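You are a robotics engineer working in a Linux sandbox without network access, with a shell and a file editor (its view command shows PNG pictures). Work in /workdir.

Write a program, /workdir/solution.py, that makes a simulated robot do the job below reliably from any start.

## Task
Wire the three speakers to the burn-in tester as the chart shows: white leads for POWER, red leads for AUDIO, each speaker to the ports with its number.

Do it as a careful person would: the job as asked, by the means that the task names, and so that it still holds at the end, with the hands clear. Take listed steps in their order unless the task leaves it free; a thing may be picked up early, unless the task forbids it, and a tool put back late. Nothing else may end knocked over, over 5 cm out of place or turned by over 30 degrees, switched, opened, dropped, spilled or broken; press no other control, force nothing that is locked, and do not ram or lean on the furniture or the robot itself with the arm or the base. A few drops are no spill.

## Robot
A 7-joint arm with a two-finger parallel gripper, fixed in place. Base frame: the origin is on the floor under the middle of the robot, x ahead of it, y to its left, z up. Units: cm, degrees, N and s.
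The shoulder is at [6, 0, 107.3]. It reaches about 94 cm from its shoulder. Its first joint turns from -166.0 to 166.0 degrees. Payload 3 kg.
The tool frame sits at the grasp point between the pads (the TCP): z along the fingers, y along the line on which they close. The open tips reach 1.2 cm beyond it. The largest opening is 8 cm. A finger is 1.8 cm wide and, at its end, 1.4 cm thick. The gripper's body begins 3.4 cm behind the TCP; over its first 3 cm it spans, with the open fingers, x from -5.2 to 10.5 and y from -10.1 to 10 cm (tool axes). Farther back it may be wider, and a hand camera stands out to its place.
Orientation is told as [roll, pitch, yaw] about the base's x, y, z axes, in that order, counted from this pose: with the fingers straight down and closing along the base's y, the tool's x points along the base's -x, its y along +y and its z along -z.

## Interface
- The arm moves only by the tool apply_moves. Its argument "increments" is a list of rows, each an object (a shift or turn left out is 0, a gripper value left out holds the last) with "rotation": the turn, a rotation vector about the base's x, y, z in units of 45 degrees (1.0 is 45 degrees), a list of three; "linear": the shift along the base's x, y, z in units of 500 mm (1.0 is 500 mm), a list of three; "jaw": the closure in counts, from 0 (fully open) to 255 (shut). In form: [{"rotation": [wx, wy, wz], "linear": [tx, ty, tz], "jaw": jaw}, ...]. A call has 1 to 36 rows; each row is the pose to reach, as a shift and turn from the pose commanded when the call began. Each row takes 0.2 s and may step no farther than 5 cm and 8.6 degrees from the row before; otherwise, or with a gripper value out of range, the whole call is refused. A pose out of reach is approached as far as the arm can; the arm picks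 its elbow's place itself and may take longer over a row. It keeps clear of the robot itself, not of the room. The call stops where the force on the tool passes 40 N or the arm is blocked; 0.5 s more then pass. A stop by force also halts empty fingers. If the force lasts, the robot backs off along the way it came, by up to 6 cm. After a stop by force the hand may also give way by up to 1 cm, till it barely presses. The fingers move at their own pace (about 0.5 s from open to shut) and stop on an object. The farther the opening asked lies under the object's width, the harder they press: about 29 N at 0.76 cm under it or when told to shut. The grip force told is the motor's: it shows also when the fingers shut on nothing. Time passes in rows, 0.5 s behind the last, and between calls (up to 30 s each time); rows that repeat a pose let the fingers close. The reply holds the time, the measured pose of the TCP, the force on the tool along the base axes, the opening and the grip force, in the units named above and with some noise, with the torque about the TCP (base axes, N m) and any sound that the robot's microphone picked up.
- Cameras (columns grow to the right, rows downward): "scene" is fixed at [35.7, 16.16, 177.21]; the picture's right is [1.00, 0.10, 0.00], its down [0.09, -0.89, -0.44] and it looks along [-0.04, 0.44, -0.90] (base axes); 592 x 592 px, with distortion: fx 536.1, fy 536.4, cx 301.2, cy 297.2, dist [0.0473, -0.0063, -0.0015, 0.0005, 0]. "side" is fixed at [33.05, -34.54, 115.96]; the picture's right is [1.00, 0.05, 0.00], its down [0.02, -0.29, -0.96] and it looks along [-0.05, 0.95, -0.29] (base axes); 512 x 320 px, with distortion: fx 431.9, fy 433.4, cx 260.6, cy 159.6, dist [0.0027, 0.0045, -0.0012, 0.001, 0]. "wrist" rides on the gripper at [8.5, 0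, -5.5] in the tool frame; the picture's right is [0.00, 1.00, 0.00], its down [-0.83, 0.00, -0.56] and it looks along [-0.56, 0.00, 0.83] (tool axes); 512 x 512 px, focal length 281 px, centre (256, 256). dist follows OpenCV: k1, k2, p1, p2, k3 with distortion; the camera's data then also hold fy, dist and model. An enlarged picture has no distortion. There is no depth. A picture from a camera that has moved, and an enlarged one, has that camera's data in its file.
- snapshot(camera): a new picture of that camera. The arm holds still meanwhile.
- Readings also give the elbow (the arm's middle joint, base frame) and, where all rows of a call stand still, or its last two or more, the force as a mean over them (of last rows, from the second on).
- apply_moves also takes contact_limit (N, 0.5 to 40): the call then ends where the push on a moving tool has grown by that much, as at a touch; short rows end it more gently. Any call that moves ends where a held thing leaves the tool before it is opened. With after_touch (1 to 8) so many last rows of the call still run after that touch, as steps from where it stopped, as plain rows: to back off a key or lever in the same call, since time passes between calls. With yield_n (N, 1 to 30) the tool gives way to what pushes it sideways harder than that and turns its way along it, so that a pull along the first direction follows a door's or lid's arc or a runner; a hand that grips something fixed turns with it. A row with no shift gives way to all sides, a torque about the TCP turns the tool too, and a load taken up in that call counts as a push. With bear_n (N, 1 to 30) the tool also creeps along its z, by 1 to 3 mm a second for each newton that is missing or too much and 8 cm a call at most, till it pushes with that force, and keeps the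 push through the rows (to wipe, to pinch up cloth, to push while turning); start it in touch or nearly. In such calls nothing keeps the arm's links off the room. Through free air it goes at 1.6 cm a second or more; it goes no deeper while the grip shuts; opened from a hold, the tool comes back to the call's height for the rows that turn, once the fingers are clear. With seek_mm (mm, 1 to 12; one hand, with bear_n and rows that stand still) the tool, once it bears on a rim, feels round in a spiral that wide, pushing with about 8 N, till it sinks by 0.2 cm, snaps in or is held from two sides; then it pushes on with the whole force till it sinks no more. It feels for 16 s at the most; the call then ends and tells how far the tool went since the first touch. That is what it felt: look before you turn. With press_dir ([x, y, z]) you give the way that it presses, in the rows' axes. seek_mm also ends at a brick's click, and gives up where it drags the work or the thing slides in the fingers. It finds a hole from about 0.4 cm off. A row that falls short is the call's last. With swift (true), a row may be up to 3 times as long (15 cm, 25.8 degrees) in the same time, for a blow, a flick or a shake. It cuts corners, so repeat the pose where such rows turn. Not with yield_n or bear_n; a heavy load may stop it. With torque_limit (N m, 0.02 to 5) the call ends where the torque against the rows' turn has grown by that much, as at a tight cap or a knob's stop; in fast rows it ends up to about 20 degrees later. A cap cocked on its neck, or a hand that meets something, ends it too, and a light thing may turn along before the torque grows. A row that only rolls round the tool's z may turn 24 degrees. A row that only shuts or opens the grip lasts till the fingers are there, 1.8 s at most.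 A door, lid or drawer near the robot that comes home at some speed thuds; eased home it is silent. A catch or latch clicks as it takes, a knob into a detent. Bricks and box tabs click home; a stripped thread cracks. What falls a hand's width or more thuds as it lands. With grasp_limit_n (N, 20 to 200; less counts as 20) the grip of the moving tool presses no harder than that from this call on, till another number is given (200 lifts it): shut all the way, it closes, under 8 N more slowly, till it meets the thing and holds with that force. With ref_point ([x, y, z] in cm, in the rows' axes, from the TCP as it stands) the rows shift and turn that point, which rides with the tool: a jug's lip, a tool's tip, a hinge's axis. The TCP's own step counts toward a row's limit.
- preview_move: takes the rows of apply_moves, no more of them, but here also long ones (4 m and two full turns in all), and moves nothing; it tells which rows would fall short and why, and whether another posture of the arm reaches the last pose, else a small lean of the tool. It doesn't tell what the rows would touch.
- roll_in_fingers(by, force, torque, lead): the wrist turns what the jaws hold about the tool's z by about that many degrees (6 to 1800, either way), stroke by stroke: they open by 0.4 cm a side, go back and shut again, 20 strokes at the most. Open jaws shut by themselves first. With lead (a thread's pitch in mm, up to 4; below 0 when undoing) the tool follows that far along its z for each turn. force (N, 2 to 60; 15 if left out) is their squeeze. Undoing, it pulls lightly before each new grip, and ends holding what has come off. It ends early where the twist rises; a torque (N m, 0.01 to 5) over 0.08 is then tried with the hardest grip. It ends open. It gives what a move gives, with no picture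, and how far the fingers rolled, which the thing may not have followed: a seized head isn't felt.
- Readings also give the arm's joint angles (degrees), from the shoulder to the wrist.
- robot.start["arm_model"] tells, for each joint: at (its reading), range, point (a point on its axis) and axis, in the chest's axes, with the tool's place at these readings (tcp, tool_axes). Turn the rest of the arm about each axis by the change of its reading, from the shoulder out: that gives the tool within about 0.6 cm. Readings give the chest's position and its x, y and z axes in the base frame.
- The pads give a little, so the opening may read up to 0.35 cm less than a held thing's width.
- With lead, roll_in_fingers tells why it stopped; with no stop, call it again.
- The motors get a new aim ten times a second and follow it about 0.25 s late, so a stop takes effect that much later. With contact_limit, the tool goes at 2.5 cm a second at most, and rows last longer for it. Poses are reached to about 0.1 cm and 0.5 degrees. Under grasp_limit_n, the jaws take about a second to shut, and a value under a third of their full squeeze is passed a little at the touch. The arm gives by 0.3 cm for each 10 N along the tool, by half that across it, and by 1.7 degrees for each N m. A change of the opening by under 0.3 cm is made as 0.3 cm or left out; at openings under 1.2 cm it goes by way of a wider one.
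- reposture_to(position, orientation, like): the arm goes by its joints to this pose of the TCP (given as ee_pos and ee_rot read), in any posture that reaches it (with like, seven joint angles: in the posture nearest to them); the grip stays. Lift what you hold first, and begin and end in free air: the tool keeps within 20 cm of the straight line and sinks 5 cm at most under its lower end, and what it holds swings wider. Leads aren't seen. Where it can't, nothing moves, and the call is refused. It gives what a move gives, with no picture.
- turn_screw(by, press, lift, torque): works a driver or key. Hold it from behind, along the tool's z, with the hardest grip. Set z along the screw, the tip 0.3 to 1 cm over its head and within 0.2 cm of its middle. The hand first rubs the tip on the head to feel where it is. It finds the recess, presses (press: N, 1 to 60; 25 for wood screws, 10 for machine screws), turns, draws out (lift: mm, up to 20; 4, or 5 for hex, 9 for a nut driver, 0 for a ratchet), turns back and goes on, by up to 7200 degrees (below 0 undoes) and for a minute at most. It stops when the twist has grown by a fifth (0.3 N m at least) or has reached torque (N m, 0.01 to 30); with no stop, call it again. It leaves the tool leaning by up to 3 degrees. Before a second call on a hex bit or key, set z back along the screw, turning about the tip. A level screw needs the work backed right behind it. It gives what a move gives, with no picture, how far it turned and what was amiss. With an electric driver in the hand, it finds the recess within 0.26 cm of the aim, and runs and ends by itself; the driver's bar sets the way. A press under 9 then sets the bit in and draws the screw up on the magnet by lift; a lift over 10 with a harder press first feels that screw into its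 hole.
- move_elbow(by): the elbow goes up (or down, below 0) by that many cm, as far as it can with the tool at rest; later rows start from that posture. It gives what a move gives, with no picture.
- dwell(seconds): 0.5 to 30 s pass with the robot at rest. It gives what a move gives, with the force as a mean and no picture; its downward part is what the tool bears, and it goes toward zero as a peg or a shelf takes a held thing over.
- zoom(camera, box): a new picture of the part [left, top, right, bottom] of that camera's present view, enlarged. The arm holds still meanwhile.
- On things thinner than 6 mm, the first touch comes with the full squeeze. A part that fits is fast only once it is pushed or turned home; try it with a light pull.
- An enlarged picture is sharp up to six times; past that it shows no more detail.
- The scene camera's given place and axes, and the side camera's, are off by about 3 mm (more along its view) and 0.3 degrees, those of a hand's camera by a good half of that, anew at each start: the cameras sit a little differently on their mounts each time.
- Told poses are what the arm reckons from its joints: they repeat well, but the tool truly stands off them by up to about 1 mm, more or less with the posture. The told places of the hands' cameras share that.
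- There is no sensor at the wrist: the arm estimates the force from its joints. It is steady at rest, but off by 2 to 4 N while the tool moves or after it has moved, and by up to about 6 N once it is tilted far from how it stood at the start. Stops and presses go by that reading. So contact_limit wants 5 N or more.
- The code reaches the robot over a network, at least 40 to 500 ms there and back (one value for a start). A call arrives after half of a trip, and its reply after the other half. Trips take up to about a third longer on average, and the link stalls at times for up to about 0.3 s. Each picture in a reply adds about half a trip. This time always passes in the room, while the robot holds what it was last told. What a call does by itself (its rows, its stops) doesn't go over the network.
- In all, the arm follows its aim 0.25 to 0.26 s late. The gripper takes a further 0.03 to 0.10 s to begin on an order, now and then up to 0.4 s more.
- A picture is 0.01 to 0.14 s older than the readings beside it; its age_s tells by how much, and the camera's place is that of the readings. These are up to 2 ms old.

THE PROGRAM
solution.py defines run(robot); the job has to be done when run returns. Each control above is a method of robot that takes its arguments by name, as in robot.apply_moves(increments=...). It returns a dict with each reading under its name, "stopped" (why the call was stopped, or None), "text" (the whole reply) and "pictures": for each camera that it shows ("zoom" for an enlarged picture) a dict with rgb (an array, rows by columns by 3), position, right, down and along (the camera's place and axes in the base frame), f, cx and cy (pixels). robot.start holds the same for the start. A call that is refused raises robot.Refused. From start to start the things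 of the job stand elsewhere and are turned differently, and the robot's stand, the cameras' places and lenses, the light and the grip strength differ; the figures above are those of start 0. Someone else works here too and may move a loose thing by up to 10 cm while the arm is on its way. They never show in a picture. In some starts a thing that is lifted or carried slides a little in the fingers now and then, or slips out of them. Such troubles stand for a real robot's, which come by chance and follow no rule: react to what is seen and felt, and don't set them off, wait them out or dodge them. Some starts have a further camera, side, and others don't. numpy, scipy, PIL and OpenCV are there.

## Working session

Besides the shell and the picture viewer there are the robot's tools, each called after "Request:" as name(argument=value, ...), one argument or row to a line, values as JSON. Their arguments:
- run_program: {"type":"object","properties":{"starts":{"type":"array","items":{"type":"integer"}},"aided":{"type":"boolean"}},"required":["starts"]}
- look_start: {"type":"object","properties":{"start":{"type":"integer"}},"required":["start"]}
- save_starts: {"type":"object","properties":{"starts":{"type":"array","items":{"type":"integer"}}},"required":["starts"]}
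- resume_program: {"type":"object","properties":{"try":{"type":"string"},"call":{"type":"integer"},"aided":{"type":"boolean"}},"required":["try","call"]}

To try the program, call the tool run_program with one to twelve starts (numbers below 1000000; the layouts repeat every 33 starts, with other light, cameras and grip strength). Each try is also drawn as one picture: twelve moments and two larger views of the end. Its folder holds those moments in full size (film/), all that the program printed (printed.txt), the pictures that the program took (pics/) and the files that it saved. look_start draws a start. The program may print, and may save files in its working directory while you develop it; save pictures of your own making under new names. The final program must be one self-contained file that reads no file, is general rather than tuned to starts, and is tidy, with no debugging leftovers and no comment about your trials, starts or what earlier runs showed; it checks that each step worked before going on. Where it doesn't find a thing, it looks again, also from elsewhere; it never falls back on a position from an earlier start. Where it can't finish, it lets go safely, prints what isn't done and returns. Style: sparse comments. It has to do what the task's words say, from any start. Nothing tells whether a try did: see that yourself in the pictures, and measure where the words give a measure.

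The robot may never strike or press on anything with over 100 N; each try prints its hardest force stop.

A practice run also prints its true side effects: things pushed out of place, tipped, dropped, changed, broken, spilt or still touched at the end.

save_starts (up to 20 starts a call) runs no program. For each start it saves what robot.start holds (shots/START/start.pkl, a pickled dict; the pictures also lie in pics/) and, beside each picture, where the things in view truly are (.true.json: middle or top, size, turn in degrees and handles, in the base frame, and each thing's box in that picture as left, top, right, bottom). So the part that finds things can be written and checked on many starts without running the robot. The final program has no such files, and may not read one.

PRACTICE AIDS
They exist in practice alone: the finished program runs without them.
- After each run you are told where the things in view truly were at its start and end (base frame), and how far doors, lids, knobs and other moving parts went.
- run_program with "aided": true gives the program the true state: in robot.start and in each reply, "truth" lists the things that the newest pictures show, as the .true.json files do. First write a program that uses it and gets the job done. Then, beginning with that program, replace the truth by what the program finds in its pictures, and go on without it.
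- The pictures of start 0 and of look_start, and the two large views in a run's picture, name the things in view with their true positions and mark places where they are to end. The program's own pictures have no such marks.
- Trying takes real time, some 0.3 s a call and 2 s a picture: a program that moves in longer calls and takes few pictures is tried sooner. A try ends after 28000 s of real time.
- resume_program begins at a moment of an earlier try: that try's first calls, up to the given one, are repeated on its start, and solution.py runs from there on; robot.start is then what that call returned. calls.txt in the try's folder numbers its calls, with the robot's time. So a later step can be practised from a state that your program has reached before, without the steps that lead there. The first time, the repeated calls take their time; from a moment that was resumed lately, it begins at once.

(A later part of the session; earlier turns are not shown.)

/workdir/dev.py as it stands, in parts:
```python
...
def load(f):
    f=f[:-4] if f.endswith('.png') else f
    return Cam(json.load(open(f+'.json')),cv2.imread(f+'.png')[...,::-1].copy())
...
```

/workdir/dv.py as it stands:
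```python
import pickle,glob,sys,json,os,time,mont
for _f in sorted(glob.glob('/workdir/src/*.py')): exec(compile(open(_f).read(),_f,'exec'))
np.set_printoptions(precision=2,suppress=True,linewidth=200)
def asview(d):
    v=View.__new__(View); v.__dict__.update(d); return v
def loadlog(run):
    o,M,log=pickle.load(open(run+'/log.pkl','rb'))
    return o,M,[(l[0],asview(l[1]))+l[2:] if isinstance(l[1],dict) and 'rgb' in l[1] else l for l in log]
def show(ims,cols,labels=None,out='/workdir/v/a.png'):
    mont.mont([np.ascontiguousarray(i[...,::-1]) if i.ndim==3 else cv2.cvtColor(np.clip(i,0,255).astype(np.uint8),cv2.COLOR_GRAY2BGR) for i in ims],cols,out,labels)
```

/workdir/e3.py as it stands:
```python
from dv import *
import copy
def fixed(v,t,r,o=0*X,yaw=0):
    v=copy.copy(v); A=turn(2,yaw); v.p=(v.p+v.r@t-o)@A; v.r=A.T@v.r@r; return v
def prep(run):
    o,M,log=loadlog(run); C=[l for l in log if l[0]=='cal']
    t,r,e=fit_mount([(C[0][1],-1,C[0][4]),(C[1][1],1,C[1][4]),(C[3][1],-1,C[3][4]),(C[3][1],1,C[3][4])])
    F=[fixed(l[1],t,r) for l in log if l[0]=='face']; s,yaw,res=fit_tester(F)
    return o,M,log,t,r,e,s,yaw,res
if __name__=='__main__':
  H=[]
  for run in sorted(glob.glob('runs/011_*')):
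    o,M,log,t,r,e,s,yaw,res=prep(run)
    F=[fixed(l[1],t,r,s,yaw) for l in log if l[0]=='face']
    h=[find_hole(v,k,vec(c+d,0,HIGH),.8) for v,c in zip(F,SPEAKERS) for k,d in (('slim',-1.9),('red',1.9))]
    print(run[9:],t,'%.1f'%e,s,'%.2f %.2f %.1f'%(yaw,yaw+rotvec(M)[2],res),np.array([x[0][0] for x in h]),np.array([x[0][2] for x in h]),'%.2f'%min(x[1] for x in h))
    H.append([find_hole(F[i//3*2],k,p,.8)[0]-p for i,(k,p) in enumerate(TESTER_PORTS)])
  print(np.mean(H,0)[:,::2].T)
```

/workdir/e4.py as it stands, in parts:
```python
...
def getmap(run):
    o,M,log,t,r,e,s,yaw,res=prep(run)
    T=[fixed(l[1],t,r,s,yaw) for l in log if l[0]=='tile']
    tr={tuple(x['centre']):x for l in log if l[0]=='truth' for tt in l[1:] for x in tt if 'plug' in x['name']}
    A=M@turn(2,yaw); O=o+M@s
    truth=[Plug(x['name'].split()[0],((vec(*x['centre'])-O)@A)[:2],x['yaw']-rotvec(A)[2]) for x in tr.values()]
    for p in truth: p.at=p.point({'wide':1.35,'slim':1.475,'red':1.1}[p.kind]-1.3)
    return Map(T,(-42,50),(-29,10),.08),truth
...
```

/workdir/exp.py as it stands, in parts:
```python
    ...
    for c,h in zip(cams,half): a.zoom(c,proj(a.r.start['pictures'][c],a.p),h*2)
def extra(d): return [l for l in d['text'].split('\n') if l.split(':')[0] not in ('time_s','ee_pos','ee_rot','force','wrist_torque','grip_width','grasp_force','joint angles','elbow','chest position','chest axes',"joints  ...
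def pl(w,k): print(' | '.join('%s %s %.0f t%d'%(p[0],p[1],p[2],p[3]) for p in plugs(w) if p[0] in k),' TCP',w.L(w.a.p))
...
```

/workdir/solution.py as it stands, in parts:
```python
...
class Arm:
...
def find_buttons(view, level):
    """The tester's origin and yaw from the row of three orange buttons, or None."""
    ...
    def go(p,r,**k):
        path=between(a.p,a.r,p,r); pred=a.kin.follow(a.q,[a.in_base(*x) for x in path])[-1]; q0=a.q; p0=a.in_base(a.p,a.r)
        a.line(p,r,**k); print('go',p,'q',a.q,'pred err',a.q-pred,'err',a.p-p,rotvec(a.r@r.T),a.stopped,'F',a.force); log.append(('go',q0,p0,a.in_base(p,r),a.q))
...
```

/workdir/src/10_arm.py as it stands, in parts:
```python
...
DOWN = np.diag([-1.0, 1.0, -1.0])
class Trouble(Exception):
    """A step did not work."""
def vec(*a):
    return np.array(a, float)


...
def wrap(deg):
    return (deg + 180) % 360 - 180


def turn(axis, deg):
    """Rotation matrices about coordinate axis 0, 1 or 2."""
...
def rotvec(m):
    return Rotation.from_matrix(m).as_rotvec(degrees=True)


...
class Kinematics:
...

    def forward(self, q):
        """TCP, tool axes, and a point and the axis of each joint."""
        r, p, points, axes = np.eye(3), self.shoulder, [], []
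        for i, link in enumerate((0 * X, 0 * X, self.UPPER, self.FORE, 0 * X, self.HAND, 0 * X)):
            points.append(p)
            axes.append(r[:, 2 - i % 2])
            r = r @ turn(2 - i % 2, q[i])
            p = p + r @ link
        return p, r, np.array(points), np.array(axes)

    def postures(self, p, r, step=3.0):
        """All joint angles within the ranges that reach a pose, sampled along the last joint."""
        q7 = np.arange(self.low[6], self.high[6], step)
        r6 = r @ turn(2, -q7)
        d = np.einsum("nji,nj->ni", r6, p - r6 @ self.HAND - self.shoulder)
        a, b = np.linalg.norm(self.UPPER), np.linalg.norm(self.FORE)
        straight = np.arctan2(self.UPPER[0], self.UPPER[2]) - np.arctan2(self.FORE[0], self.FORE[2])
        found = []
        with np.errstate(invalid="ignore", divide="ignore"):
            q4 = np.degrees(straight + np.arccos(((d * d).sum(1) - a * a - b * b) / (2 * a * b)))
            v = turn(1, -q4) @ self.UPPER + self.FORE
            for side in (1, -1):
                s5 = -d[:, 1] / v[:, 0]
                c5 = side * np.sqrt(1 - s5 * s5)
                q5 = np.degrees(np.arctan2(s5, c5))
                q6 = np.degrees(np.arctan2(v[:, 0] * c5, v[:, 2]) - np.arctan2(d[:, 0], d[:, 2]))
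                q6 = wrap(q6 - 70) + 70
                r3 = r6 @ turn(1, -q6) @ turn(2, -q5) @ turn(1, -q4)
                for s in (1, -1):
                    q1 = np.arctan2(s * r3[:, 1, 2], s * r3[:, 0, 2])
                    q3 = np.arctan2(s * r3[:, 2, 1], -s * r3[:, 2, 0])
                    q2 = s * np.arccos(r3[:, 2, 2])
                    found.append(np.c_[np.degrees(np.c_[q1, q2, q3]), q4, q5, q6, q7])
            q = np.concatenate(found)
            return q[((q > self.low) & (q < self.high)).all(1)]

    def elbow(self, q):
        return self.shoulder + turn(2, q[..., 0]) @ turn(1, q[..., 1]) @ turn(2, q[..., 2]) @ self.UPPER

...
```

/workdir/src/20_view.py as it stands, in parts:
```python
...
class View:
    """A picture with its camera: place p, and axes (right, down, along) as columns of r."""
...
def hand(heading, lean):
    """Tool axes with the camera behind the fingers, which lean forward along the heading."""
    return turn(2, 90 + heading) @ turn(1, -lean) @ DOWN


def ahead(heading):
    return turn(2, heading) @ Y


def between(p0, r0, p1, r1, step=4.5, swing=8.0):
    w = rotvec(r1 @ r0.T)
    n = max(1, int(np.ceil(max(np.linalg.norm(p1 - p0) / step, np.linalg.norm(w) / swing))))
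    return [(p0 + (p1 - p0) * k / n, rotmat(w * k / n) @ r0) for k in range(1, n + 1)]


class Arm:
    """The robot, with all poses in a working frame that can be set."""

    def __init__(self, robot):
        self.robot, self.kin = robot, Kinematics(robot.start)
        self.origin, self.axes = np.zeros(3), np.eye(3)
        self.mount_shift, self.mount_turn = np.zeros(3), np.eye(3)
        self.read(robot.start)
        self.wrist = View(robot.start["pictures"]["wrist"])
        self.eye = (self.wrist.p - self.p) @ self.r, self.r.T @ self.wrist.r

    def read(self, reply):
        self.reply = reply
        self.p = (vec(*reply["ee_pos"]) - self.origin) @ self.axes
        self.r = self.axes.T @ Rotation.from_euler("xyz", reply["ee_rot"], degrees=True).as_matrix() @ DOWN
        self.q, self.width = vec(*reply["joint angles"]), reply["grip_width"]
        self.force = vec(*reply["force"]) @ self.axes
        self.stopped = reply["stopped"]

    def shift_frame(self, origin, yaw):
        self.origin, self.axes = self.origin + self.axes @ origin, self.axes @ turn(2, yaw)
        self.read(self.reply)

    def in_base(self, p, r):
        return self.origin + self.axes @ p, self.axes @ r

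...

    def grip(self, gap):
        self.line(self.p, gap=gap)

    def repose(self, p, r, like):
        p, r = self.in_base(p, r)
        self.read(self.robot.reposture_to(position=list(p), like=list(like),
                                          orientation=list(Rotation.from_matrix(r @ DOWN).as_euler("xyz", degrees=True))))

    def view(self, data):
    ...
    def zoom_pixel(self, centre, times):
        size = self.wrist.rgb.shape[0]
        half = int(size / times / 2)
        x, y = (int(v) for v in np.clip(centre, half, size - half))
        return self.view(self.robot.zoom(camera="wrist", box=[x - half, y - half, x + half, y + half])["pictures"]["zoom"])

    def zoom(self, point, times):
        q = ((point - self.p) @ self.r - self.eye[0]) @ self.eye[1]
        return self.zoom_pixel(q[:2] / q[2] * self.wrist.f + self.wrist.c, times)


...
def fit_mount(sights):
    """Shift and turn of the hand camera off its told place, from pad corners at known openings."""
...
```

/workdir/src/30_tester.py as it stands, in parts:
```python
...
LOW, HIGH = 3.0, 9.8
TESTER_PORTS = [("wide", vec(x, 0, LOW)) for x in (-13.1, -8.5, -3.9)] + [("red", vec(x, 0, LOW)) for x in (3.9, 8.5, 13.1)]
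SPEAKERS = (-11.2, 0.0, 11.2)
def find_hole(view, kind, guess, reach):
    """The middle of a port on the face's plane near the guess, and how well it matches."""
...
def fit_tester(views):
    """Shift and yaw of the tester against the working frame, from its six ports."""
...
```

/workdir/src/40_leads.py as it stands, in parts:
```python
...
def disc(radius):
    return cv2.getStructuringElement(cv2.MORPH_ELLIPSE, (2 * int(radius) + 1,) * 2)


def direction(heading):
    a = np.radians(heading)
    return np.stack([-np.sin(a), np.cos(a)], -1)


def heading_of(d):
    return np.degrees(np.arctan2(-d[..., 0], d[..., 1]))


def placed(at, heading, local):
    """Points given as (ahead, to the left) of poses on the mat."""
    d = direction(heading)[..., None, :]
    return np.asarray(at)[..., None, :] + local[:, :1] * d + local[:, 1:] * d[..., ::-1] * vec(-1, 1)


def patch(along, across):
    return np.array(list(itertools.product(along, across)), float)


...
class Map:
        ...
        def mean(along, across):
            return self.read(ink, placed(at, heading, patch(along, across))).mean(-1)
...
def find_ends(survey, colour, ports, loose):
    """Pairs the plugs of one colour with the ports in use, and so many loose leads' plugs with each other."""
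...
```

View /workdir/v/a.png

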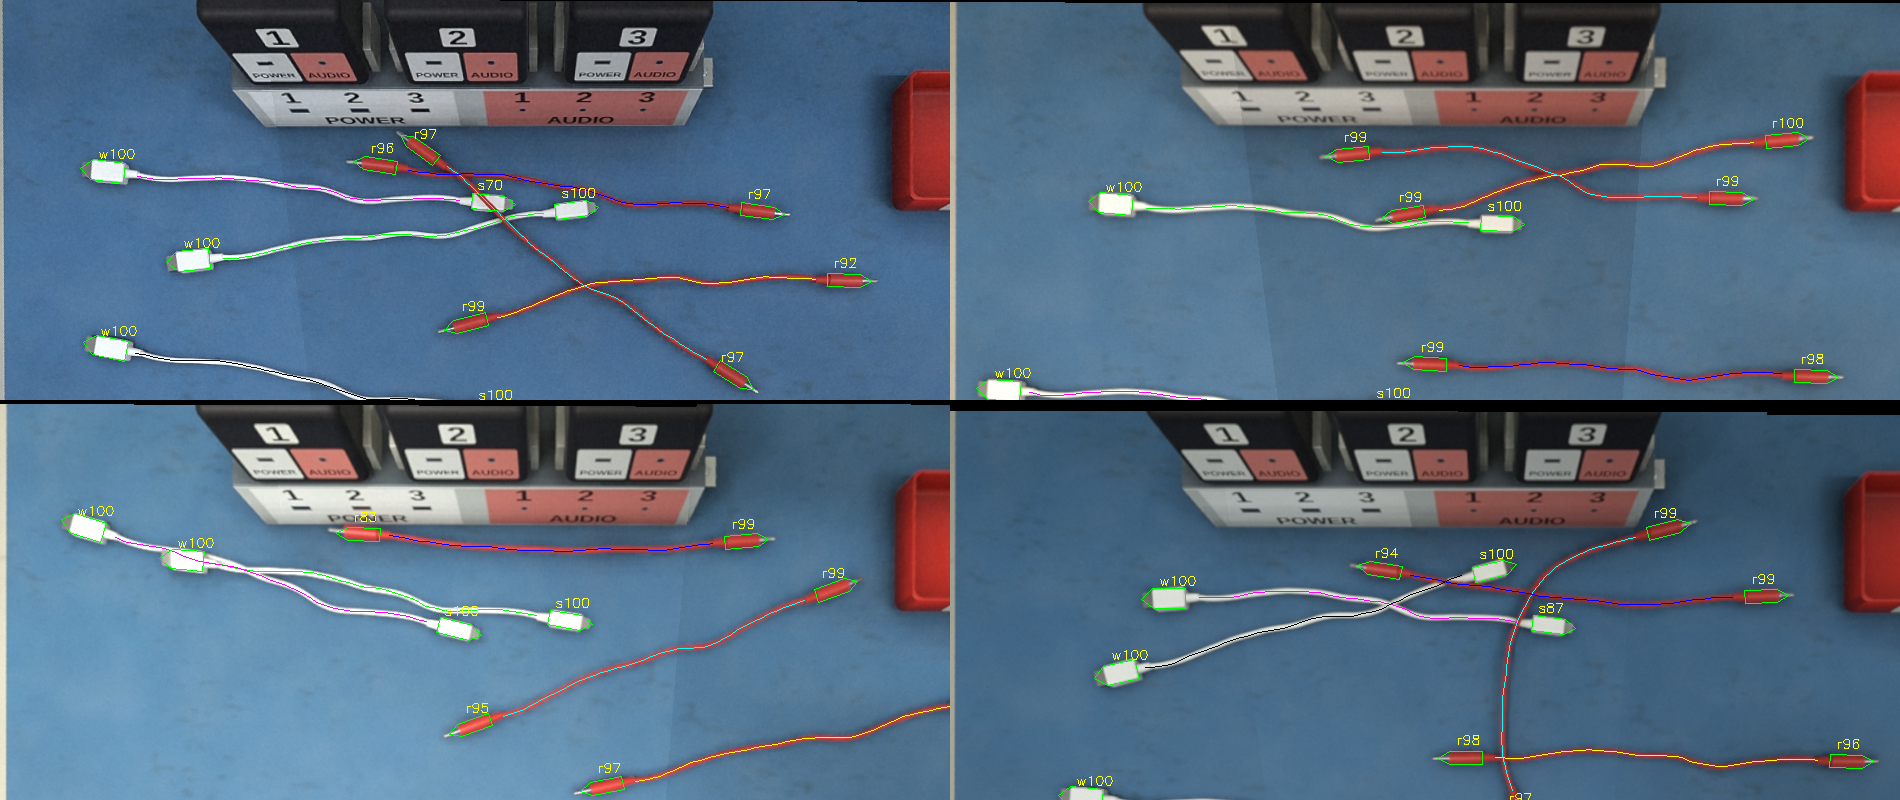

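```bash
cd /workdir; python3 - <<'E'
import re
s=open('src/10_arm.py').read()
a=s.index('    def forward(self, q):'); b=s.index('    def postures(')
s=s[:a]+'''    def forward(self, q):
        """TCP, tool axes and Jacobian (cm and radians) for rows of joint angles."""
        r, p, points, axes = np.tile(np.eye(3), (len(q), 1, 1)), np.tile(self.shoulder, (len(q), 1)), [], []
        for i, link in enumerate((0 * X, 0 * X, self.UPPER, self.FORE, 0 * X, self.HAND, 0 * X)):
            points.append(p)
            axes.append(r[:, :, 2 - i % 2])
            r = r @ turn(2 - i % 2, q[:, i])
            p = p + r @ link
        axes = np.array(axes)
        return p, r, np.concatenate([np.cross(axes, p - np.array(points)), 20 * axes], 2).transpose(1, 2, 0)

'''+s[b:]
a=s.index('    def elbow(self, q):')
s=s[:a]+'''    def strain(self, q):
        """How awkward postures are: near a limit or a singularity, or with the elbow low or far back."""
        room = np.minimum(q - self.low, self.high - q)
        x, y, z = (turn(2, q[:, 0]) @ turn(1, q[:, 1]) @ turn(2, q[:, 2]) @ self.UPPER).T
        agility = np.linalg.svd(self.forward(q)[2], compute_uv=False)[:, -1]
        behind = np.maximum(0, -x + 0.8 * np.maximum(y, 0) - 14) * (x < 6)
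        return ((np.maximum(0, 20 - room) ** 2).sum(1) / 30 + (np.maximum(0, 16 - z) / 5) ** 2 + (32 - z) / 15
                + (behind / 2) ** 2 + np.maximum(0, 4.5 - agility) ** 2)

    def worst_strain(self, q, path):
        """The arm follows a path with the least joint motion; this is the worst that it meets on the way."""
        worst = self.strain(q)
        for goal, goal_r in path:
            before = q
            for _ in range(3):
                p, r, jac = self.forward(q)
                miss = np.c_[goal - p, 20 * np.radians(rotvec(goal_r @ r.transpose(0, 2, 1)))]
                inverse = jac.transpose(0, 2, 1) @ np.linalg.inv(jac @ jac.transpose(0, 2, 1) + 0.05 * np.eye(6))
                q = q + np.clip(np.degrees((inverse @ miss[..., None])[..., 0]), -15, 15)
            jerk = np.maximum(0, np.abs(q - before).max(1) - 15)
            worst = np.maximum(worst, self.strain(q) + jerk + 100 * (np.linalg.norm(miss, axis=1) > 0.3))
        return worst
'''
open('src/10_arm.py','w').write(s)
s=open('src/20_view.py').read()
s=s.replace('''def ahead(heading):
    return turn(2, heading) @ Y


''','')
s=s.replace('''class Arm:''','''def route(stops):
    return [pose for a, b in zip(stops, stops[1:]) for pose in between(*a, *b)]


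class Arm:''')
s=s.replace('''    def grip(self, gap):''','''    def go(self, *stops, gap=None):
        """Moves through free air, and makes sure of getting there."""
        path = route([(self.p, self.r), *stops])
        while path:
            start, part, path = (self.p, self.r), path[:34], path[34:]
            self.run(between(*start, *part[0])[:-1] + part + part[-1:] * (not path), gap)
            if self.stopped or np.linalg.norm(self.p - part[-1][0]) > 1 or np.linalg.norm(rotvec(self.r @ part[-1][1].T)) > 3:
                raise Trouble("the arm did not get where it was sent")

    def best_posture(self, stops):
        """Strain and joint angles of the posture to begin these stops in."""
        q = self.kin.postures(*self.in_base(*stops[0]))
        if not len(q):
            return np.inf, None
        far = np.abs(q - self.q).max(1) / 150
        order = np.argsort(self.kin.strain(q) + far)[:60]
        strain = self.kin.worst_strain(q[order], [self.in_base(*pose) for pose in route(stops)])
        best = (strain + far[order]).argmin()
        return strain[best], q[order[best]]

    def grip(self, gap):''')
s=s.replace('''        self.read(self.robot.reposture_to(position=list(p), like=list(like),
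                                          orientation=list(Rotation.from_matrix(r @ DOWN).as_euler("xyz", degrees=True))))
''','''        angles = Rotation.from_matrix(r @ DOWN).as_euler("xyz", degrees=True)
        try:
            self.read(self.robot.reposture_to(position=list(p), orientation=list(angles), like=list(like)))
        except self.robot.Refused as refusal:
            raise Trouble(str(refusal)) from refusal
        if self.stopped:
            raise Trouble("the arm was stopped on its way")
''')
s=s.replace("self.eye = (self.wrist.p - self.p) @ self.r, self.r.T @ self.wrist.r\n","")
s=s.replace('["wrist"])\n        \n','["wrist"])\n\n').replace('self.eye[0]','EYE[0]').replace('self.eye[1]','EYE[1]')
open('src/20_view.py','w').write(s)
E
cat > src/50_plan.py <<'E'


# ---------------------------------------------------------------- planning

HIGH_ABOVE, HOVER = 27.0, 12.0
PICK = {"tester": (32.0, 2.4), "speaker": (20.0, 2.0)}  # lean of the hand; grasp point behind the plug's front
PLUG_IN_LEAN = {"tester": 34.0, "speaker": 20.0}
EASY = 14.0

HAND_POINTS = np.array(
    [(x, y, z) for x, z in ((-2.0, -3.4), (2.0, -3.4), (-2.8, -8), (2.8, -8)) for y in np.linspace(-10.3, 10.3, 15)]
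    + [(x, y, z) for x, z in ((-5.3, -4.55), (-3.6, -4.55), (-5.3, -8.2), (7.55, -6.35), (9.7, -5.05), (11.1, -7.0), (5.5, -9))
       for y in (-1.3, 1.3)]
    + [(5 * np.cos(a), 5 * np.sin(a), z) for a in np.arange(0, 6.2, np.pi / 4) for z in (-11, -18)]
    + [(x, s * y, z) for x in (-1, 1) for s in (-1, 1) for y, z in ((2.7, 1.2), (3.9, -2.3))])


def tip_height(lean):
    """Height of the TCP when the finger tips touch the mat."""
    a = np.radians(lean)
    return 1.2 * np.cos(a) + 0.85 * np.sin(a)


def raised(xy, z):
    return np.concatenate([xy, np.full(np.shape(xy)[:-1] + (1,), z)], -1)


class Room:
    """Heights of what stands on the bench, with a margin round it."""
    CORNER, STEP = vec(-70, -70), 0.5

    def __init__(self, survey, plugged):
        x, y = self.CORNER[:, None, None] + self.STEP * np.mgrid[:240, :320][::-1]
        self.height = np.zeros(x.shape, np.float32)
        xy = np.stack([x, y], -1)
        solid = survey.read(survey.solid.astype(np.float32), xy) > 0.5
        red = survey.read(survey.rgb[..., 0] / (survey.rgb[..., 1] + 1), xy) > 1.6
        labels, count = ndimage.label(solid)
        for i in range(1, count + 1):
            self.height[labels == i] = 4.5 if red[labels == i].mean() > 0.5 else 10
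        blocks = [(0, 19.8, 2, 10, 1.5), (0, 17.1, 0, 12, 6.2), (0, 16.6, 0, 8, 16.4), (0, 32, 11.5, 60, 70), (0, 99, 22, 60, 70),
                  (75, 25.5, -26, 60, 12)] + [(p[0], 0.8, -4, 0, p[2] + 0.4) for p in plugged]
        for middle, half, near, far, top in blocks:
            self.height = np.maximum(self.height, top * ((abs(x - middle) <= half) & (y >= near) & (y <= far)))
        self.height = cv2.dilate(self.height.astype(np.float32), disc(1))
        self.height[self.height > 0] += 0.3

    def top(self, xy):
        i = np.clip(np.round((xy - self.CORNER) / self.STEP).astype(int), 0, np.array(self.height.shape[::-1]) - 1)
        return self.height[i[..., 1], i[..., 0]]

    def hits(self, p, r):
        points = p[..., None, :] + HAND_POINTS @ np.swapaxes(r, -1, -2)
        top = self.top(points[..., :2])
        return ((top > 0) & (points[..., 2] < top)).any(-1)

    def blocks(self, stops):
        path = [stops[0]] + [pose for a, b in zip(stops, stops[1:]) for pose in between(*a, *b, 1.5, 4)]
        return self.hits(np.array([p for p, _ in path]), np.array([r for _, r in path])).any()


def grasp_pose(at, heading, side):
    lean, back = PICK[side]
    return raised(at + (BODY / 2 - back) * direction(heading), tip_height(lean)), hand(heading, lean)


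def crowding(survey, plug):
    """How much of other leads lies on or by a plug, where the fingers would come down."""
    half = WIDTH[plug.kind] / 2
    fingers = patch(np.arange(-1.9, 0.3, 0.1), [s * (half + d) for s in (1, -1) for d in np.arange(0.45, 2.0, 0.1)])
    flanks = patch(np.arange(0.3, 1.3 + TIP[plug.kind], 0.1), [s * (half + d) for s in (1, -1) for d in (0.45, 0.6)])
    other = survey.ink["white" if plug.kind == "red" else "red"]
    on_top = survey.read(other, placed(plug.at, plug.heading, patch(np.arange(-2, 1.0, 0.1), np.arange(-half, half, 0.1))))
    beside = survey.read(survey.leads, placed(plug.at, plug.heading, np.r_[fingers, flanks]))
    return ((beside > 0.6).sum() + (on_top > 0.6).sum()) * 0.01


def carry_stops(p, r, heading, side, port, speaker):
    """From lifting a plug to showing it to the camera in front of a speaker's black face."""
    lean = PLUG_IN_LEAN[side]
    clear = min(p[1], -12.5)
    show = vec(speaker + np.copysign(2.5, port[0] - speaker), -7.0, 13.9 if side == "tester" else 14.6)
    turned = vec(np.clip(p[0], port[0] - 8, port[0] + 8), max(clear, -15.0), 10.5)
    stops = [(p + 2.5 * Z, r)]
    if p[1] > clear + 1:
        stops.append((vec(p[0], clear, 6.5), r))
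    if abs(heading) > 100:
        stops.append(((stops[-1][0] + turned) / 2, hand(heading / 2, lean)))
    return stops + [(turned, hand(0, lean)), (show, hand(0, lean))]


class Job:
    """Taking one plug to one port."""

    def __init__(self, end, side, index, port, speaker):
        self.end, self.side, self.index, self.port, self.speaker = end, side, index, port, speaker
        self.posture = None

    def stops(self, plug):
        p, r = grasp_pose(plug.at, plug.heading, self.side)
        carry = carry_stops(p, r, plug.heading, self.side, self.port, self.speaker)
        return [(raised(p[:2], HIGH_ABOVE), r), (p, r)] + carry

    def plan(self, arm, room):
        """The strain on the arm; infinite if the hand would hit something."""
        stops = self.stops(self.end.plug)
        if room.blocks(stops[:-1]):
            return np.inf
        r = stops[-1][1]
        stops += [(self.port + vec(0, -6, 0), r), (self.port + vec(0, -2, 1), r), (vec(self.port[0], -10, HIGH_ABOVE), r)]
        strain, self.posture = arm.best_posture(stops)
        return strain


class Goodness:
    """How far a plug's pose lies inside (above 0) or outside the poses from which it can be taken, in cm."""

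    def __init__(self, arm, room, survey, side):
        self.corner, self.step = vec(-46, -34, -180), vec(1.5, 1.5, 10)
        x, y, heading = self.corner[:, None, None, None] + self.step[:, None, None, None] * np.mgrid[:66, :31, :36]
        p, r = grasp_pose(np.stack([x, y], -1), heading, side)
        wrist = p - Kinematics.HAND[2] * r[..., 2] - (arm.kin.shoulder - arm.origin) @ arm.axes
        bearing = heading - heading_of(wrist)
        good = (~room.hits(p, r) & (np.linalg.norm(wrist, axis=-1) < 74) & (bearing > -125) & (abs(heading) < 140)
                & (x > survey.mat_edge[0] + 2) & (y > survey.mat_edge[1]))
        depth = [ndimage.distance_transform_edt(m, sampling=(1.5, 1.5, 1.2)) for m in (good, ~good)]
        self.depth = depth[0] - depth[1]

    def __call__(self, at, heading):
        index = (np.concatenate([at, wrap(heading)[..., None]], -1) - self.corner) / self.step
        return ndimage.map_coordinates(self.depth, np.moveaxis(index, -1, 0), order=1, mode="nearest")


def resample(line, step):
    along = np.r_[0, np.cumsum(np.linalg.norm(np.diff(line, axis=0), axis=1))]
    marks = np.arange(0, along[-1], step)
    return np.c_[np.interp(marks, along, line[:, 0]), np.interp(marks, along, line[:, 1])]


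def dragged(chain, held, heading, goals, swings):
    """Roughly where the links of a lead, 1 cm apart, end up when one of them is moved to each of the goals."""
    chains = np.tile(chain, (len(goals), 1, 1))
    for part in np.linspace(0, 1, 13)[1:]:
        chains[:, held] = chain[held] + part * (goals - chain[held])
        for way, links in ((0, range(held - 1, -1, -1)), (180, range(held + 1, len(chain)))):
            last, course = chains[:, held], heading + way + part * swings
            for i in links:
                limit = 0 if i < 3 or i > len(chain) - 4 else 3 + min(abs(i - held), 5) * 2
                course = course + np.clip(wrap(heading_of(chains[:, i] - last) - course), -limit, limit)
                last = chains[:, i] = last + direction(course)
    return chains


class Shift:
    """Moving a lead by its cable or plug, so that a plug can be taken."""

    def __init__(self, cost, at, heading, lean, gap, goal, swing):
        self.cost, self.at, self.heading, self.lean, self.gap, self.goal, self.swing = cost, at, heading, lean, gap, goal, swing
        self.posture = None

    def stops(self):
        low, r0, r1 = tip_height(self.lean), hand(self.heading, self.lean), hand(self.heading + self.swing, self.lean)
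        half = (raised((self.at + self.goal) / 2, low + 3), hand(self.heading + self.swing / 2, self.lean))
        return [(raised(self.at, HIGH_ABOVE), r0), (raised(self.at, low), r0), (raised(self.at, low + 2.5), r0), half,
                (raised(self.goal, low + 2.5), r1), (raised(self.goal, low + 0.5), r1), (raised(self.goal, HIGH_ABOVE), r1)]


def shifts(survey, room, goodness, end, anchors, failures):
    """Ways to move this end's lead, with what they promise."""
    line = end.cable if end.plug is None else np.r_[[end.plug.at], end.cable]
    chain = resample(line if end.mate is None else np.r_[line, [end.mate.at]], 1.0)
    own = cKDTree(resample(chain, 0.2))
    inked = np.c_[survey.x[::2, ::2].ravel(), survey.y[::2, ::2].ravel()][survey.leads[::2, ::2].ravel() > 0.6]
    plugs = [p for p in (end.plug, end.mate) if p]
    others = inked[own.query(inked)[0] > 0.45]
    for plug in plugs:
        local = (others - plug.at) @ np.c_[direction(plug.heading), direction(plug.heading + 90)]
        others = others[(abs(local[:, 0] - 0.3) > 2.7) | (abs(local[:, 1]) > WIDTH[plug.kind] / 2 + 0.35)]
    others = cKDTree(np.r_[others, [[999, 999]]])
    steps = np.array([d * direction(a) for d in (4, 8, 13, 19) for a in range(0, 360, 20)])
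    found = []
    for held in [0] * (end.plug is not None) + [4, 5, 6, 8, 11, 14, 17, 20, 23, 26]:
        at = chain[held]
        if held and survey.read(survey.leads, at[None])[0] < 0.5 or at[1] < survey.mat_edge[1] - 1:
            continue
        if anchors and len(chain) - held < 9:
            continue
        course = heading_of(chain[max(held - 1, 0)] - chain[held + 1])
        holds = []
        for flip, askew, lean in itertools.product((0, 180), (0, 25, -25, 45, -45), (0, 15)):
            gap = (WIDTH[end.plug.kind] if held == 0 else 0.4) + 1.4 + abs(askew) / 22
            heading = wrap(course + flip + askew)
            feet = placed(at, heading, patch((-0.8, 0, 0.8), np.linspace(-gap / 2 - 1.3, gap / 2 + 1.3, 9)))
            if not room.hits(raised(at, tip_height(lean)), hand(heading, lean)) and (held or abs(askew) < 30):
                holds.append((abs(askew) / 20 + lean / 30 + 5 * (others.query(feet)[0].min() < 0.35), heading, lean, gap, askew))
        if not holds:
            continue
        goals, swings = np.repeat(at + steps, 7, 0), np.tile(vec(0, 25, -25, 50, -50, 80, -80), len(steps))
        chains = dragged(chain, held, course, goals, swings)
        plug_at, plug_heading = chains[:, 0], heading_of(chains[:, 0] - chains[:, 2])
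        doubt = 0.25 * held
        cost = np.maximum(0, 3.5 + doubt - goodness(plug_at, plug_heading)) + 0.5 * doubt
        cost += 1.5 * np.maximum(0, 3 - others.query(chains[:, :3])[0].min(1)) + 0.04 * (others.query(chains)[0] < 1).sum(1)
        cost += 0.06 * np.linalg.norm(goals - at, axis=1) + abs(swings) / 80
        cost += 0.15 * np.maximum(0, np.linalg.norm(chain[0] - chain[-1]) - np.linalg.norm(chains[:, 0] - chains[:, -1], axis=1))
        loose = chains[:, :held + 1] if anchors else chains
        cost += 0.6 * np.maximum(0, survey.mat_edge + 1.5 - loose).sum((1, 2)) + 0.4 * (room.top(loose) > 0).sum(1)
        cost += 99 * (goals < survey.mat_edge + 1.5).any(1) + 3 * sum(np.linalg.norm(at - f) < 2.5 for f in failures)
        for anchor in anchors:
            reach = max(len(chain) - held - 3.0, np.linalg.norm(at - anchor) - 0.5)
            cost += 99 * (np.linalg.norm(goals - anchor, axis=1) > reach)
        for extra, heading, lean, gap, askew in sorted(holds)[:5]:
            total = cost + extra + 99 * room.hits(raised(goals, tip_height(lean)), hand(heading + swings - askew, lean))
            found += [Shift(total[i], at, heading, lean, gap, goals[i], swings[i] - askew) for i in np.argsort(total)[:4] if total[i] < 90]
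    return found
E
cat > src/60_work.py <<'E'


# ---------------------------------------------------------------- the work

def note(*a):
    pass


class Wiring:
    def __init__(self, robot):
        self.robot, self.arm = robot, Arm(robot)
        self.speakers = list(SPEAKERS)
        self.done = {"tester": set(), "speaker": set()}
        self.failures = []
        self.survey = self.room = self.mat_edge = None

    def port(self, side, index):
        kind, place = TESTER_PORTS[index]
        if side == "tester":
            return place
        return vec(self.speakers[index % 3] + (1.9 if kind == "red" else -1.9), 0, HIGH)

    def travel(self, stops):
        strain, posture = self.arm.best_posture(stops)
        if posture is None:
            raise Trouble("out of reach")
        self.arm.repose(*stops[0], posture)

    def find_tester(self):
        pictures = self.robot.start["pictures"]
        for camera in ("scene", "wrist", "side"):
            found = camera in pictures and find_buttons(View(pictures[camera]), 74)
            if found:
                return found
        raise Trouble("no tester")

    def calibrate(self):
        arm = self.arm
        stops = [(vec(0, -24, HIGH_ABOVE), hand(0, 0)), (vec(0, -26, 11), hand(0, 0))]
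        stops += [(vec(x, -10, 10.5), hand(0, 22)) for x in (-10, 0, 10)] + [(vec(10, -12, HIGH_ABOVE), hand(0, 10))]
        self.travel(stops)
        arm.go(stops[1], gap=8.1)
        sights = [(arm.zoom_pixel((256 + 128 * side, 370), 6), side, arm.width) for side in (-1, 1)]
        arm.grip(0)
        shut = arm.zoom_pixel((256, 370), 6)
        arm.mount_shift, arm.mount_turn, miss = fit_mount(sights + [(shut, side, arm.width) for side in (-1, 1)])
        views = []
        for stop in stops[2:5]:
            arm.go(stop, gap=8.1)
            views.append(arm.zoom(vec(stop[0][0], 0, 7.5), 2.1))
        origin, yaw, res = fit_tester(views)
        note('calibrated', arm.mount_shift, miss, origin, yaw, res)
        arm.go(stops[5])
        arm.shift_frame(origin, yaw)

    def look_around(self):
        arm = self.arm
        self.travel([(vec(5, -17, 48), hand(0, -12))])
        views = [arm.zoom(vec(x, -12, 0), 2.6) for x in (-25, 35, 5)]
        self.survey = Map(views, (-42, 50), (-29, 10), 0.08, self.mat_edge)
        self.mat_edge = self.survey.mat_edge
        self.room = Room(self.survey, [self.port(side, i) for side in self.done for i in self.done[side]])
        ends = []
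        for colour, group in (("white", {0, 1, 2}), ("red", {3, 4, 5})):
            waiting = sorted(group & self.done["tester"] - self.done["speaker"])
            loose = len(group - self.done["tester"])
            if loose or waiting and len(self.done["tester"]) == 6:
                ends += find_ends(self.survey, colour, waiting, loose)
        note('survey', self.survey, ends, views)
        return ends

    def jobs(self, ends):
        """What could be done next with each end whose lead is known for sure."""
        sure = [e for e in ends if e.margin > 4]
        if len(self.done["tester"]) == 6:
            return [Job(e, "speaker", e.port, self.port("speaker", e.port), self.speakers[e.port % 3]) for e in sure]
        jobs = []
        for end in (e for e in sure if e.mate and e.plug.kind != "slim"):
            free = [i for i in range(6) if i not in self.done["tester"] and TESTER_PORTS[i][0] == end.plug.kind]
            tails = [e.mate.at[1] for e in ends if e.mate and e.plug.kind == end.plug.kind and e.mate.at[0] > e.plug.at[0]]
            rank = sum(y < end.mate.at[1] for y in tails) if end.mate.at[0] > end.plug.at[0] else 0
            index = free[min(rank, len(free) - 1)]
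            port = self.port("tester", index)
            jobs.append(Job(end, "tester", index, port, min(SPEAKERS, key=lambda x: abs(x - port[0]))))
        return jobs

    def choose_job(self, ends):
        rated = []
        for job in self.jobs(ends):
            plug = job.end.plug
            crowd = crowding(self.survey, plug)
            strain = job.plan(self.arm, self.room) if crowd < 0.06 and plug.at[1] > self.mat_edge[1] - 0.8 else np.inf
            note('job', plug.kind, plug.at, round(plug.heading), job.index, round(crowd, 2), round(strain, 1))
            tried = sum(np.linalg.norm(plug.at - f) < 2.5 for f in self.failures)
            if strain < EASY and tried < 2:
                liking = 4 * (plug.kind != "red") + 5 * (plug.heading < 0) if job.side == "tester" else -0.05 * plug.at[0]
                rated.append((0.3 * strain + 20 * crowd + 6 * tried + liking, job))
        return min(rated, key=lambda t: t[0])[1] if rated else None

    def choose_shift(self, ends):
        side = "speaker" if len(self.done["tester"]) == 6 else "tester"
        goodness = Goodness(self.arm, self.room, self.survey, side)
        options = []
        for end in ends:
            if side == "tester" and end.margin > 4 and (end.mate is None or end.plug.kind == "slim"):
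                continue
            group = (end.port // 3 if end.plug is None else int(end.plug.kind == "red")) * 3
            ports = [end.port] * (end.mate is None) if end.margin > 4 or end.plug is None else self.done["tester"] & {group, group + 1, group + 2}
            anchors = [self.port("tester", i)[:2] - (0, BODY + NECK) for i in ports]
            for shift in shifts(self.survey, self.room, goodness, end, anchors, self.failures):
                shift.cost += 2 * (side == "tester" and end.plug is not None and end.plug.heading < 0)
                options.append(shift)
        best = None
        for shift in sorted(options, key=lambda s: s.cost)[:60]:
            if best and shift.cost > best.cost:
                break
            if not self.room.blocks(shift.stops()):
                strain, shift.posture = self.arm.best_posture(shift.stops())
                shift.cost += 0.3 * max(0, strain - 3)
                if strain < EASY and (best is None or shift.cost < best.cost):
                    best = shift
        return best

    def touch_down(self, p, r, clear):
        """Lowers the open fingers until they all but touch the mat."""
        arm = self.arm
        arm.go((p + 1.3 * Z, r))
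        for _ in range(2):
            arm.line(p - 0.3 * Z, r, step=0.15, rest=0, contact_limit=6)
            if arm.p[2] < p[2] + clear:
                arm.line(raised(p[:2], arm.p[2] + (0.04 if arm.stopped else 0.2)), r)
                return
        raise Trouble("the fingers came down on something")

    def look_closely(self, at, kinds):
        view = self.arm.zoom(raised(at, 0.4), 2.6)
        close = Map([view], at[0] + vec(-5, 5), at[1] + vec(-5, 5), 0.04, self.mat_edge)
        return view, close, close.plugs(kinds)

    def take(self, job):
        arm, plug = self.arm, job.end.plug
        stops = job.stops(plug)
        arm.repose(*stops[0], job.posture)
        arm.go((raised(stops[1][0][:2], HOVER), stops[1][1]), gap=WIDTH[plug.kind] + 1.0)
        view, close, plugs = self.look_closely(plug.at, [plug.kind])
        plugs = [p for p in plugs if np.linalg.norm(p.at - plug.at) < 1.2 and abs(wrap(p.heading - plug.heading)) < 20]
        note('close', view, close, plug, plugs)
        if not plugs:
            raise Trouble("the plug is no longer where it was seen")
        stops = job.stops(plug)
        self.touch_down(*stops[1], 0.25)
        arm.grip(0)
        note('gripped', plug.kind, arm.p, arm.width)
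        if not -0.3 < arm.width - WIDTH[plug.kind] < 0.1:
            raise Trouble("the fingers did not close on the plug")
        arm.go(*stops[2:])
        if arm.width < WIDTH[plug.kind] - 0.3:
            raise Trouble("the plug slipped out")

    def plug_in(self, job):
        arm, kind = self.arm, job.end.plug.kind
        lean, back = PICK[job.side]
        r = hand(0, PLUG_IN_LEAN[job.side])
        note('held', arm.zoom_pixel((256, 352), 6), kind, job.side)
        tip = hand(0, lean).T @ vec(0, back + TIP[kind], THICK[kind] / 2 - tip_height(lean))
        arm.go((job.port + vec(0, -5.5, -0.3), r))
        view = arm.zoom(job.port, 5)
        hole, score = find_hole(view, kind, job.port, 0.3)
        note('hole', view, hole - job.port, score)
        if score < 0.7:
            hole = job.port
        touch = hole - r @ tip
        arm.go((touch - 0.6 * Y, r))
        arm.line(touch - 0.15 * Y, r)
        sent = arm.p.copy()
        rest = arm.force.copy()
        seated = False
        for _ in range(25):
            step = vec(0, 0.15, 0) + (touch - arm.p) * vec(0.5, 0, 0.5) * (arm.p[1] < touch[1])
            sent += step
            arm.line(arm.p + step, arm.r, rest=1)
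            seated = "snap" in arm.reply["text"]
            note('push', arm.p - touch, arm.force - rest, arm.width, seated, arm.stopped)
            if seated or arm.stopped or (rest - arm.force)[1] > 28 or arm.p[1] > -1.95 + 0.5 * (job.side == "speaker"):
                break
        if not arm.stopped:
            arm.line(arm.p + (arm.p - sent), arm.r)
        note('pushed', kind, job.side, job.index, seated)
        if not seated:
            arm.go((touch - 3 * Y, r))
            raise Trouble("the plug did not snap in")
        arm.grip(WIDTH[kind] + 0.8)
        self.done[job.side].add(job.index)
        arm.go((arm.p + vec(0, -0.6, 2), r), (vec(arm.p[0], -6, arm.p[2] + 8), r), (vec(arm.p[0], -10, HIGH_ABOVE), r))

    def shift(self, shift):
        arm, stops = self.arm, shift.stops()
        note('shift', vars(shift))
        arm.repose(*stops[0], shift.posture)
        arm.go((stops[1][0] + 4 * Z, stops[1][1]), gap=shift.gap)
        self.touch_down(*stops[1], 0.6)
        arm.grip(0)
        note('gripped', 'cable', arm.p, arm.width)
        if arm.width < 0.08:
            raise Trouble("the fingers missed the lead")
        arm.go(*stops[2:-1])
        arm.grip(arm.width + 1.2)
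        arm.go(stops[-1])

    def back_off(self):
        """Lays down what the fingers hold and rises clear."""
        arm = self.arm
        if arm.reply["grasp_force"] > 5 and arm.width > 0.08 and arm.p[2] > 2.5:
            spot = vec(arm.p[0], min(arm.p[1], -14), arm.p[2])
            arm.line(spot)
            arm.line(raised(spot[:2], 2.4), contact_limit=10, rest=0, step=1.0)
        arm.grip(max(arm.width, 1.2) + 1.0)
        arm.line(raised(arm.p[:2], max(arm.p[2], HIGH_ABOVE)))

    def work(self):
        self.arm.shift_frame(*self.find_tester())
        self.calibrate()
        for _ in range(ROUNDS):
            if len(self.done["speaker"]) == 6:
                break
            ends = self.look_around()
            job = self.choose_job(ends)
            shift = None if job else self.choose_shift(ends)
            if not job and not shift:
                note('stuck')
                break
            try:
                if job:
                    self.take(job)
                    self.plug_in(job)
                else:
                    self.failures.append(shift.at)
                    self.shift(shift)
            except Trouble as trouble:
                note('trouble', str(trouble), self.arm.reply['text'][-300:])
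                if job:
                    self.failures.append(job.end.plug.at)
                self.back_off()
        print(self.done)


ROUNDS = 22


def run(robot):
    Wiring(robot).work()
E
cat > dbg.py <<'E'


import pickle, time, os
np.set_printoptions(precision=2,suppress=True,linewidth=200)
_n=[0]; _W=[None]
def _plain(x):
    if isinstance(x,Map): return None
    if isinstance(x,View): return dict(vars(x),rgb=cv2.imencode('.png',x.rgb)[1],_view=1)
    if isinstance(x,(Plug,End)): return {k:_plain(v) for k,v in vars(x).items()}
    if isinstance(x,(list,tuple)): return [_plain(v) for v in x]
    return x
def note(tag,*a):
    w=_W[0]; arm=w.arm; extra=None
    if tag in TRUTH:
        t=w.robot.snapshot(camera='wrist').get('truth')
        if t: extra=[(x['name'].split()[0],(vec(*x['centre'])-arm.origin)@arm.axes,wrap(x['yaw']-rotvec(arm.axes)[2]),x['tilt'],x.get('foot_top_z')) for x in t if 'plug' in x['name']]
    txt=[x for x in a if isinstance(x,(str,int,float,np.ndarray,np.number,np.bool_,dict,type(None)))]
    if tag=='survey': txt=['%s%s@%s:%.0f'%(e.plug.kind[0] if e.plug else '?','' if e.port is None else e.port,e.plug.at.round() if e.plug else '',e.margin) for e in a[1]]
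    if tag=='close': txt=[(p.at-a[2].at,round(p.heading-a[2].heading)) for p in a[3]]
    with open('log.txt','a') as f: print('%d t%.0f'%(_n[0],arm.reply['time_s']),tag,*[('%.2f'%x if isinstance(x,float) else x) for x in txt],file=f)
    with open('log.pkl','ab') as f: pickle.dump(dict(n=_n[0],tag=tag,a=_plain(a),p=arm.p,r=arm.r,q=arm.q,width=arm.width,truth=extra,origin=arm.origin,axes=arm.axes,done={k:set(v) for k,v in w.done.items()},mat_edge=w.mat_edge,shoulder=arm.kin.shoulder),f)
    _n[0]+=1
TRUTH=('close','held','pushed')
def run(robot):
    _W[0]=Wiring(robot); _W[0].work()
E
cat > build.sh <<'E'
#!/bin/sh
cd /workdir; cat src/*.py dbg.py "$@" > solution.py; python3 -c "import ast;ast.parse(open('/workdir/solution.py').read())"
E
chmod +x build.sh; ./build.sh
cat > e6.py <<'E'
from e4 import *
import dv
class FR:
    Refused=Exception
def fake(k,o,M):
    r=FR(); r.start=pickle.load(open('shots/%d/start.pkl'%(k%33),'rb')); w=Wiring(r); w.arm.origin,w.arm.axes=o,M; return w
if __name__=='__main__':
  for run in sorted(glob.glob('runs/011_*')):
    m,truth=getmap(run); o,M,log=loadlog(run); w=fake(int(run[14:]),o,M); w.survey=m; w.mat_edge=m.mat_edge; w.room=Room(m,[])
    ends=find_ends(m,'white',[],3)+find_ends(m,'red',[],3); L=[]
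    dv.note=lambda t,*a:L.append('%s%s/%d>%d c%.2f s%.1f'%(a[0][0],a[1].round().astype(int),a[2],a[3],a[4],a[5]))
    t=time.time(); j=w.choose_job(ends); t1=time.time(); s=w.choose_shift(ends)
    print(run[9:],' | '.join(L),'%.1f %.1f'%(t1-t,time.time()-t1))
E
python3 e6.py
```

```text
start0 w[-23 -11]/95>1 c0.00 sinf | w[-29  -4]/83>2 c0.00 s16.7 | w[-29 -18]/79>0 c0.00 s6.3 | r[  0 -16]/105>4 c0.00 s4.3 | r[23 -7]/-98>3 c0.00 sinf | r[-4 -2]/55>3 c0.97 sinf | r[ 20 -20]/-122>3 c0.00 s33.2 | r[-8 -3]/81>5 c0.38 sinf | r[ 29 -12]/-93>3 c0.00 s2.9 0.3 4.7
start1 w[-34 -21]/83>0 c0.22 sinf | w[-29   0]/75>2 c0.00 sinf | w[-33 -18]/88>1 c0.03 s8.2 | r[ -4 -10]/97>5 c0.00 sinf | r[ 13 -13]/95>4 c0.00 s9.2 | r[31  7]/-32>3 c0.00 sinf | r[ 37 -16]/-110>3 c0.00 sinf | r[ 43 -13]/-95>3 c0.00 sinf | r[ 26 -10]/-98>3 c1.95 sinf 0.1 4.8
start10 w[-22  -8]/95>1 c0.00 sinf | w[-34   5]/72>2 c0.00 sinf | w[-32 -24]/89>0 c0.00 s6.7 | r[26 -7]/-86>3 c0.00 s9.2 | r[ 28 -23]/-112>3 c0.00 s9.4 | r[-4 -9]/93>5 c0.04 sinf | r[  5 -19]/97>4 c0.00 s3.0 | r[ 35 -18]/-105>3 c0.00 s8.9 | r[  0 -12]/74>3 c0.00 s7.0 0.3 4.5
start14 w[-25 -24]/89>0 c0.00 s2.9 | w[-33 -12]/100>2 c0.00 s6.5 | w[-27 -12]/96>1 c0.69 sinf | r[  7 -16]/91>4 c0.41 sinf | r[ 27 -13]/-86>3 c0.00 s1.8 | r[ 33 -22]/-94>3 c0.00 s2.5 | r[ 37 -15]/-89>3 c0.00 s2.6 | r[  3 -20]/86>3 c0.02 s4.2 | r[ -3 -15]/93>5 c0.00 s3.3 0.4 5.3
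start17 w[-25  -6]/84>2 c0.00 sinf | w[-34 -21]/86>1 c0.00 s6.9 | w[-24 -24]/88>0 c0.87 sinf | r[29 -1]/-86>3 c0.00 sinf | r[24 -6]/-92>3 c0.00 sinf | r[-1 -7]/99>5 c0.54 sinf | r[-6 -2]/94>4 c0.00 sinf | r[  0 -19]/87>3 c0.00 s8.2 | r[ 31 -20]/-92>3 c0.00 s11.9 0.2 3.8
start20 w[-23  -3]/85>2 c0.00 sinf | w[-31   0]/72>1 c0.00 s14.9 | w[-29 -24]/88>0 c0.00 s6.9 | r[21 -1]/-85>3 c0.00 sinf | r[29 -5]/-70>3 c0.00 s37.6 | r[ 40 -14]/-78>3 c0.00 sinf | r[ 11 -21]/102>3 c0.00 s9.6 | r[  0 -16]/109>4 c0.00 s8.8 | r[-9 -1]/88>5 c0.00 sinf 0.3 4.0
start21 w[-27 -22]/84>0 c0.00 s7.7 | w[-20  -6]/91>1 c0.00 sinf | w[-24 -12]/102>2 c0.00 s10.7 | r[19  0]/-75>3 c0.00 sinf | r[27 -6]/-89>3 c0.00 s45.3 | r[  3 -19]/91>3 c0.00 s8.5 | r[  7 -23]/-166>5 c0.15 sinf | r[ 34 -19]/-92>3 c0.00 s47.8 | r[-3 -4]/81>4 c0.71 sinf 0.3 4.0
start27 w[-24 -11]/95>2 c0.00 s3.2 | w[-36  -8]/89>1 c0.00 s11.6 | w[-24 -24]/90>0 c0.00 s2.8 | r[ 29 -12]/-90>3 c0.00 s2.0 | r[ 33 -16]/-89>3 c0.00 s2.8 | r[ 34 -20]/-91>3 c0.00 s2.8 | r[  3 -20]/90>3 c0.00 s4.6 | r[  2 -17]/91>4 c0.00 s3.2 | r[ -1 -12]/89>5 c0.00 s2.7 0.5 5.2
start3 w[-26  -1]/76>1 c0.00 sinf | w[-32  -9]/98>2 c0.00 s6.2 | w[-34 -23]/88>0 c0.00 s2.9 | r[  6 -13]/90>5 c0.86 sinf | r[  6 -19]/89>3 c0.00 s3.7 | r[ 23 -14]/-89>3 c1.12 sinf | r[ -7 -15]/90>4 c0.00 s2.9 | r[ 36 -19]/-91>3 c0.00 s3.5 | r[ 36 -12]/-90>3 c0.00 s2.4 0.3 5.0
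start31 w[-24   0]/73>2 c0.00 sinf | w[-34 -18]/88>1 c0.00 s5.0 | w[-35 -24]/90>0 c0.00 s3.8 | r[ 12 -18]/98>4 c0.00 s8.3 | r[40  7]/-68>3 c0.00 sinf | r[ 26 -14]/-101>3 c0.61 sinf | r[12 -5]/111>5 c0.00 sinf | r[-4 -9]/79>3 c0.08 sinf | r[ 42 -14]/-82>3 c0.00 sinf 0.2 4.0
start6 w[-21 -18]/134>2 c0.00 s11.4 | w[-33  -6]/77>1 c0.00 s8.8 | w[-30 -23]/89>0 c0.00 s5.8 | r[-1 -2]/68>5 c0.54 sinf | r[  5 -13]/96>4 c0.00 s1.8 | r[ 43 -12]/-80>3 c0.00 sinf | r[ 13 -18]/99>3 c0.00 s2.2 | r[36 -9]/-83>3 c0.00 sinf | r[28 -7]/-85>3 c0.00 s8.8 0.3 4.8
start7 w[-33  -8]/96>2 c0.00 s11.3 | w[-34  -2]/76>1 c0.00 s140.3 | w[-15 -18]/143>0 c0.00 s5.7 | r[  7 -13]/89>5 c0.77 sinf | r[  3 -21]/89>3 c0.00 s3.9 | r[ -4 -15]/89>4 c0.00 s3.0 | r[ 26 -15]/-90>3 c0.80 sinf | r[ 33 -21]/-90>3 c0.00 s2.3 | r[ 38 -12]/-90>3 c0.00 sinf 0.3 4.9
```

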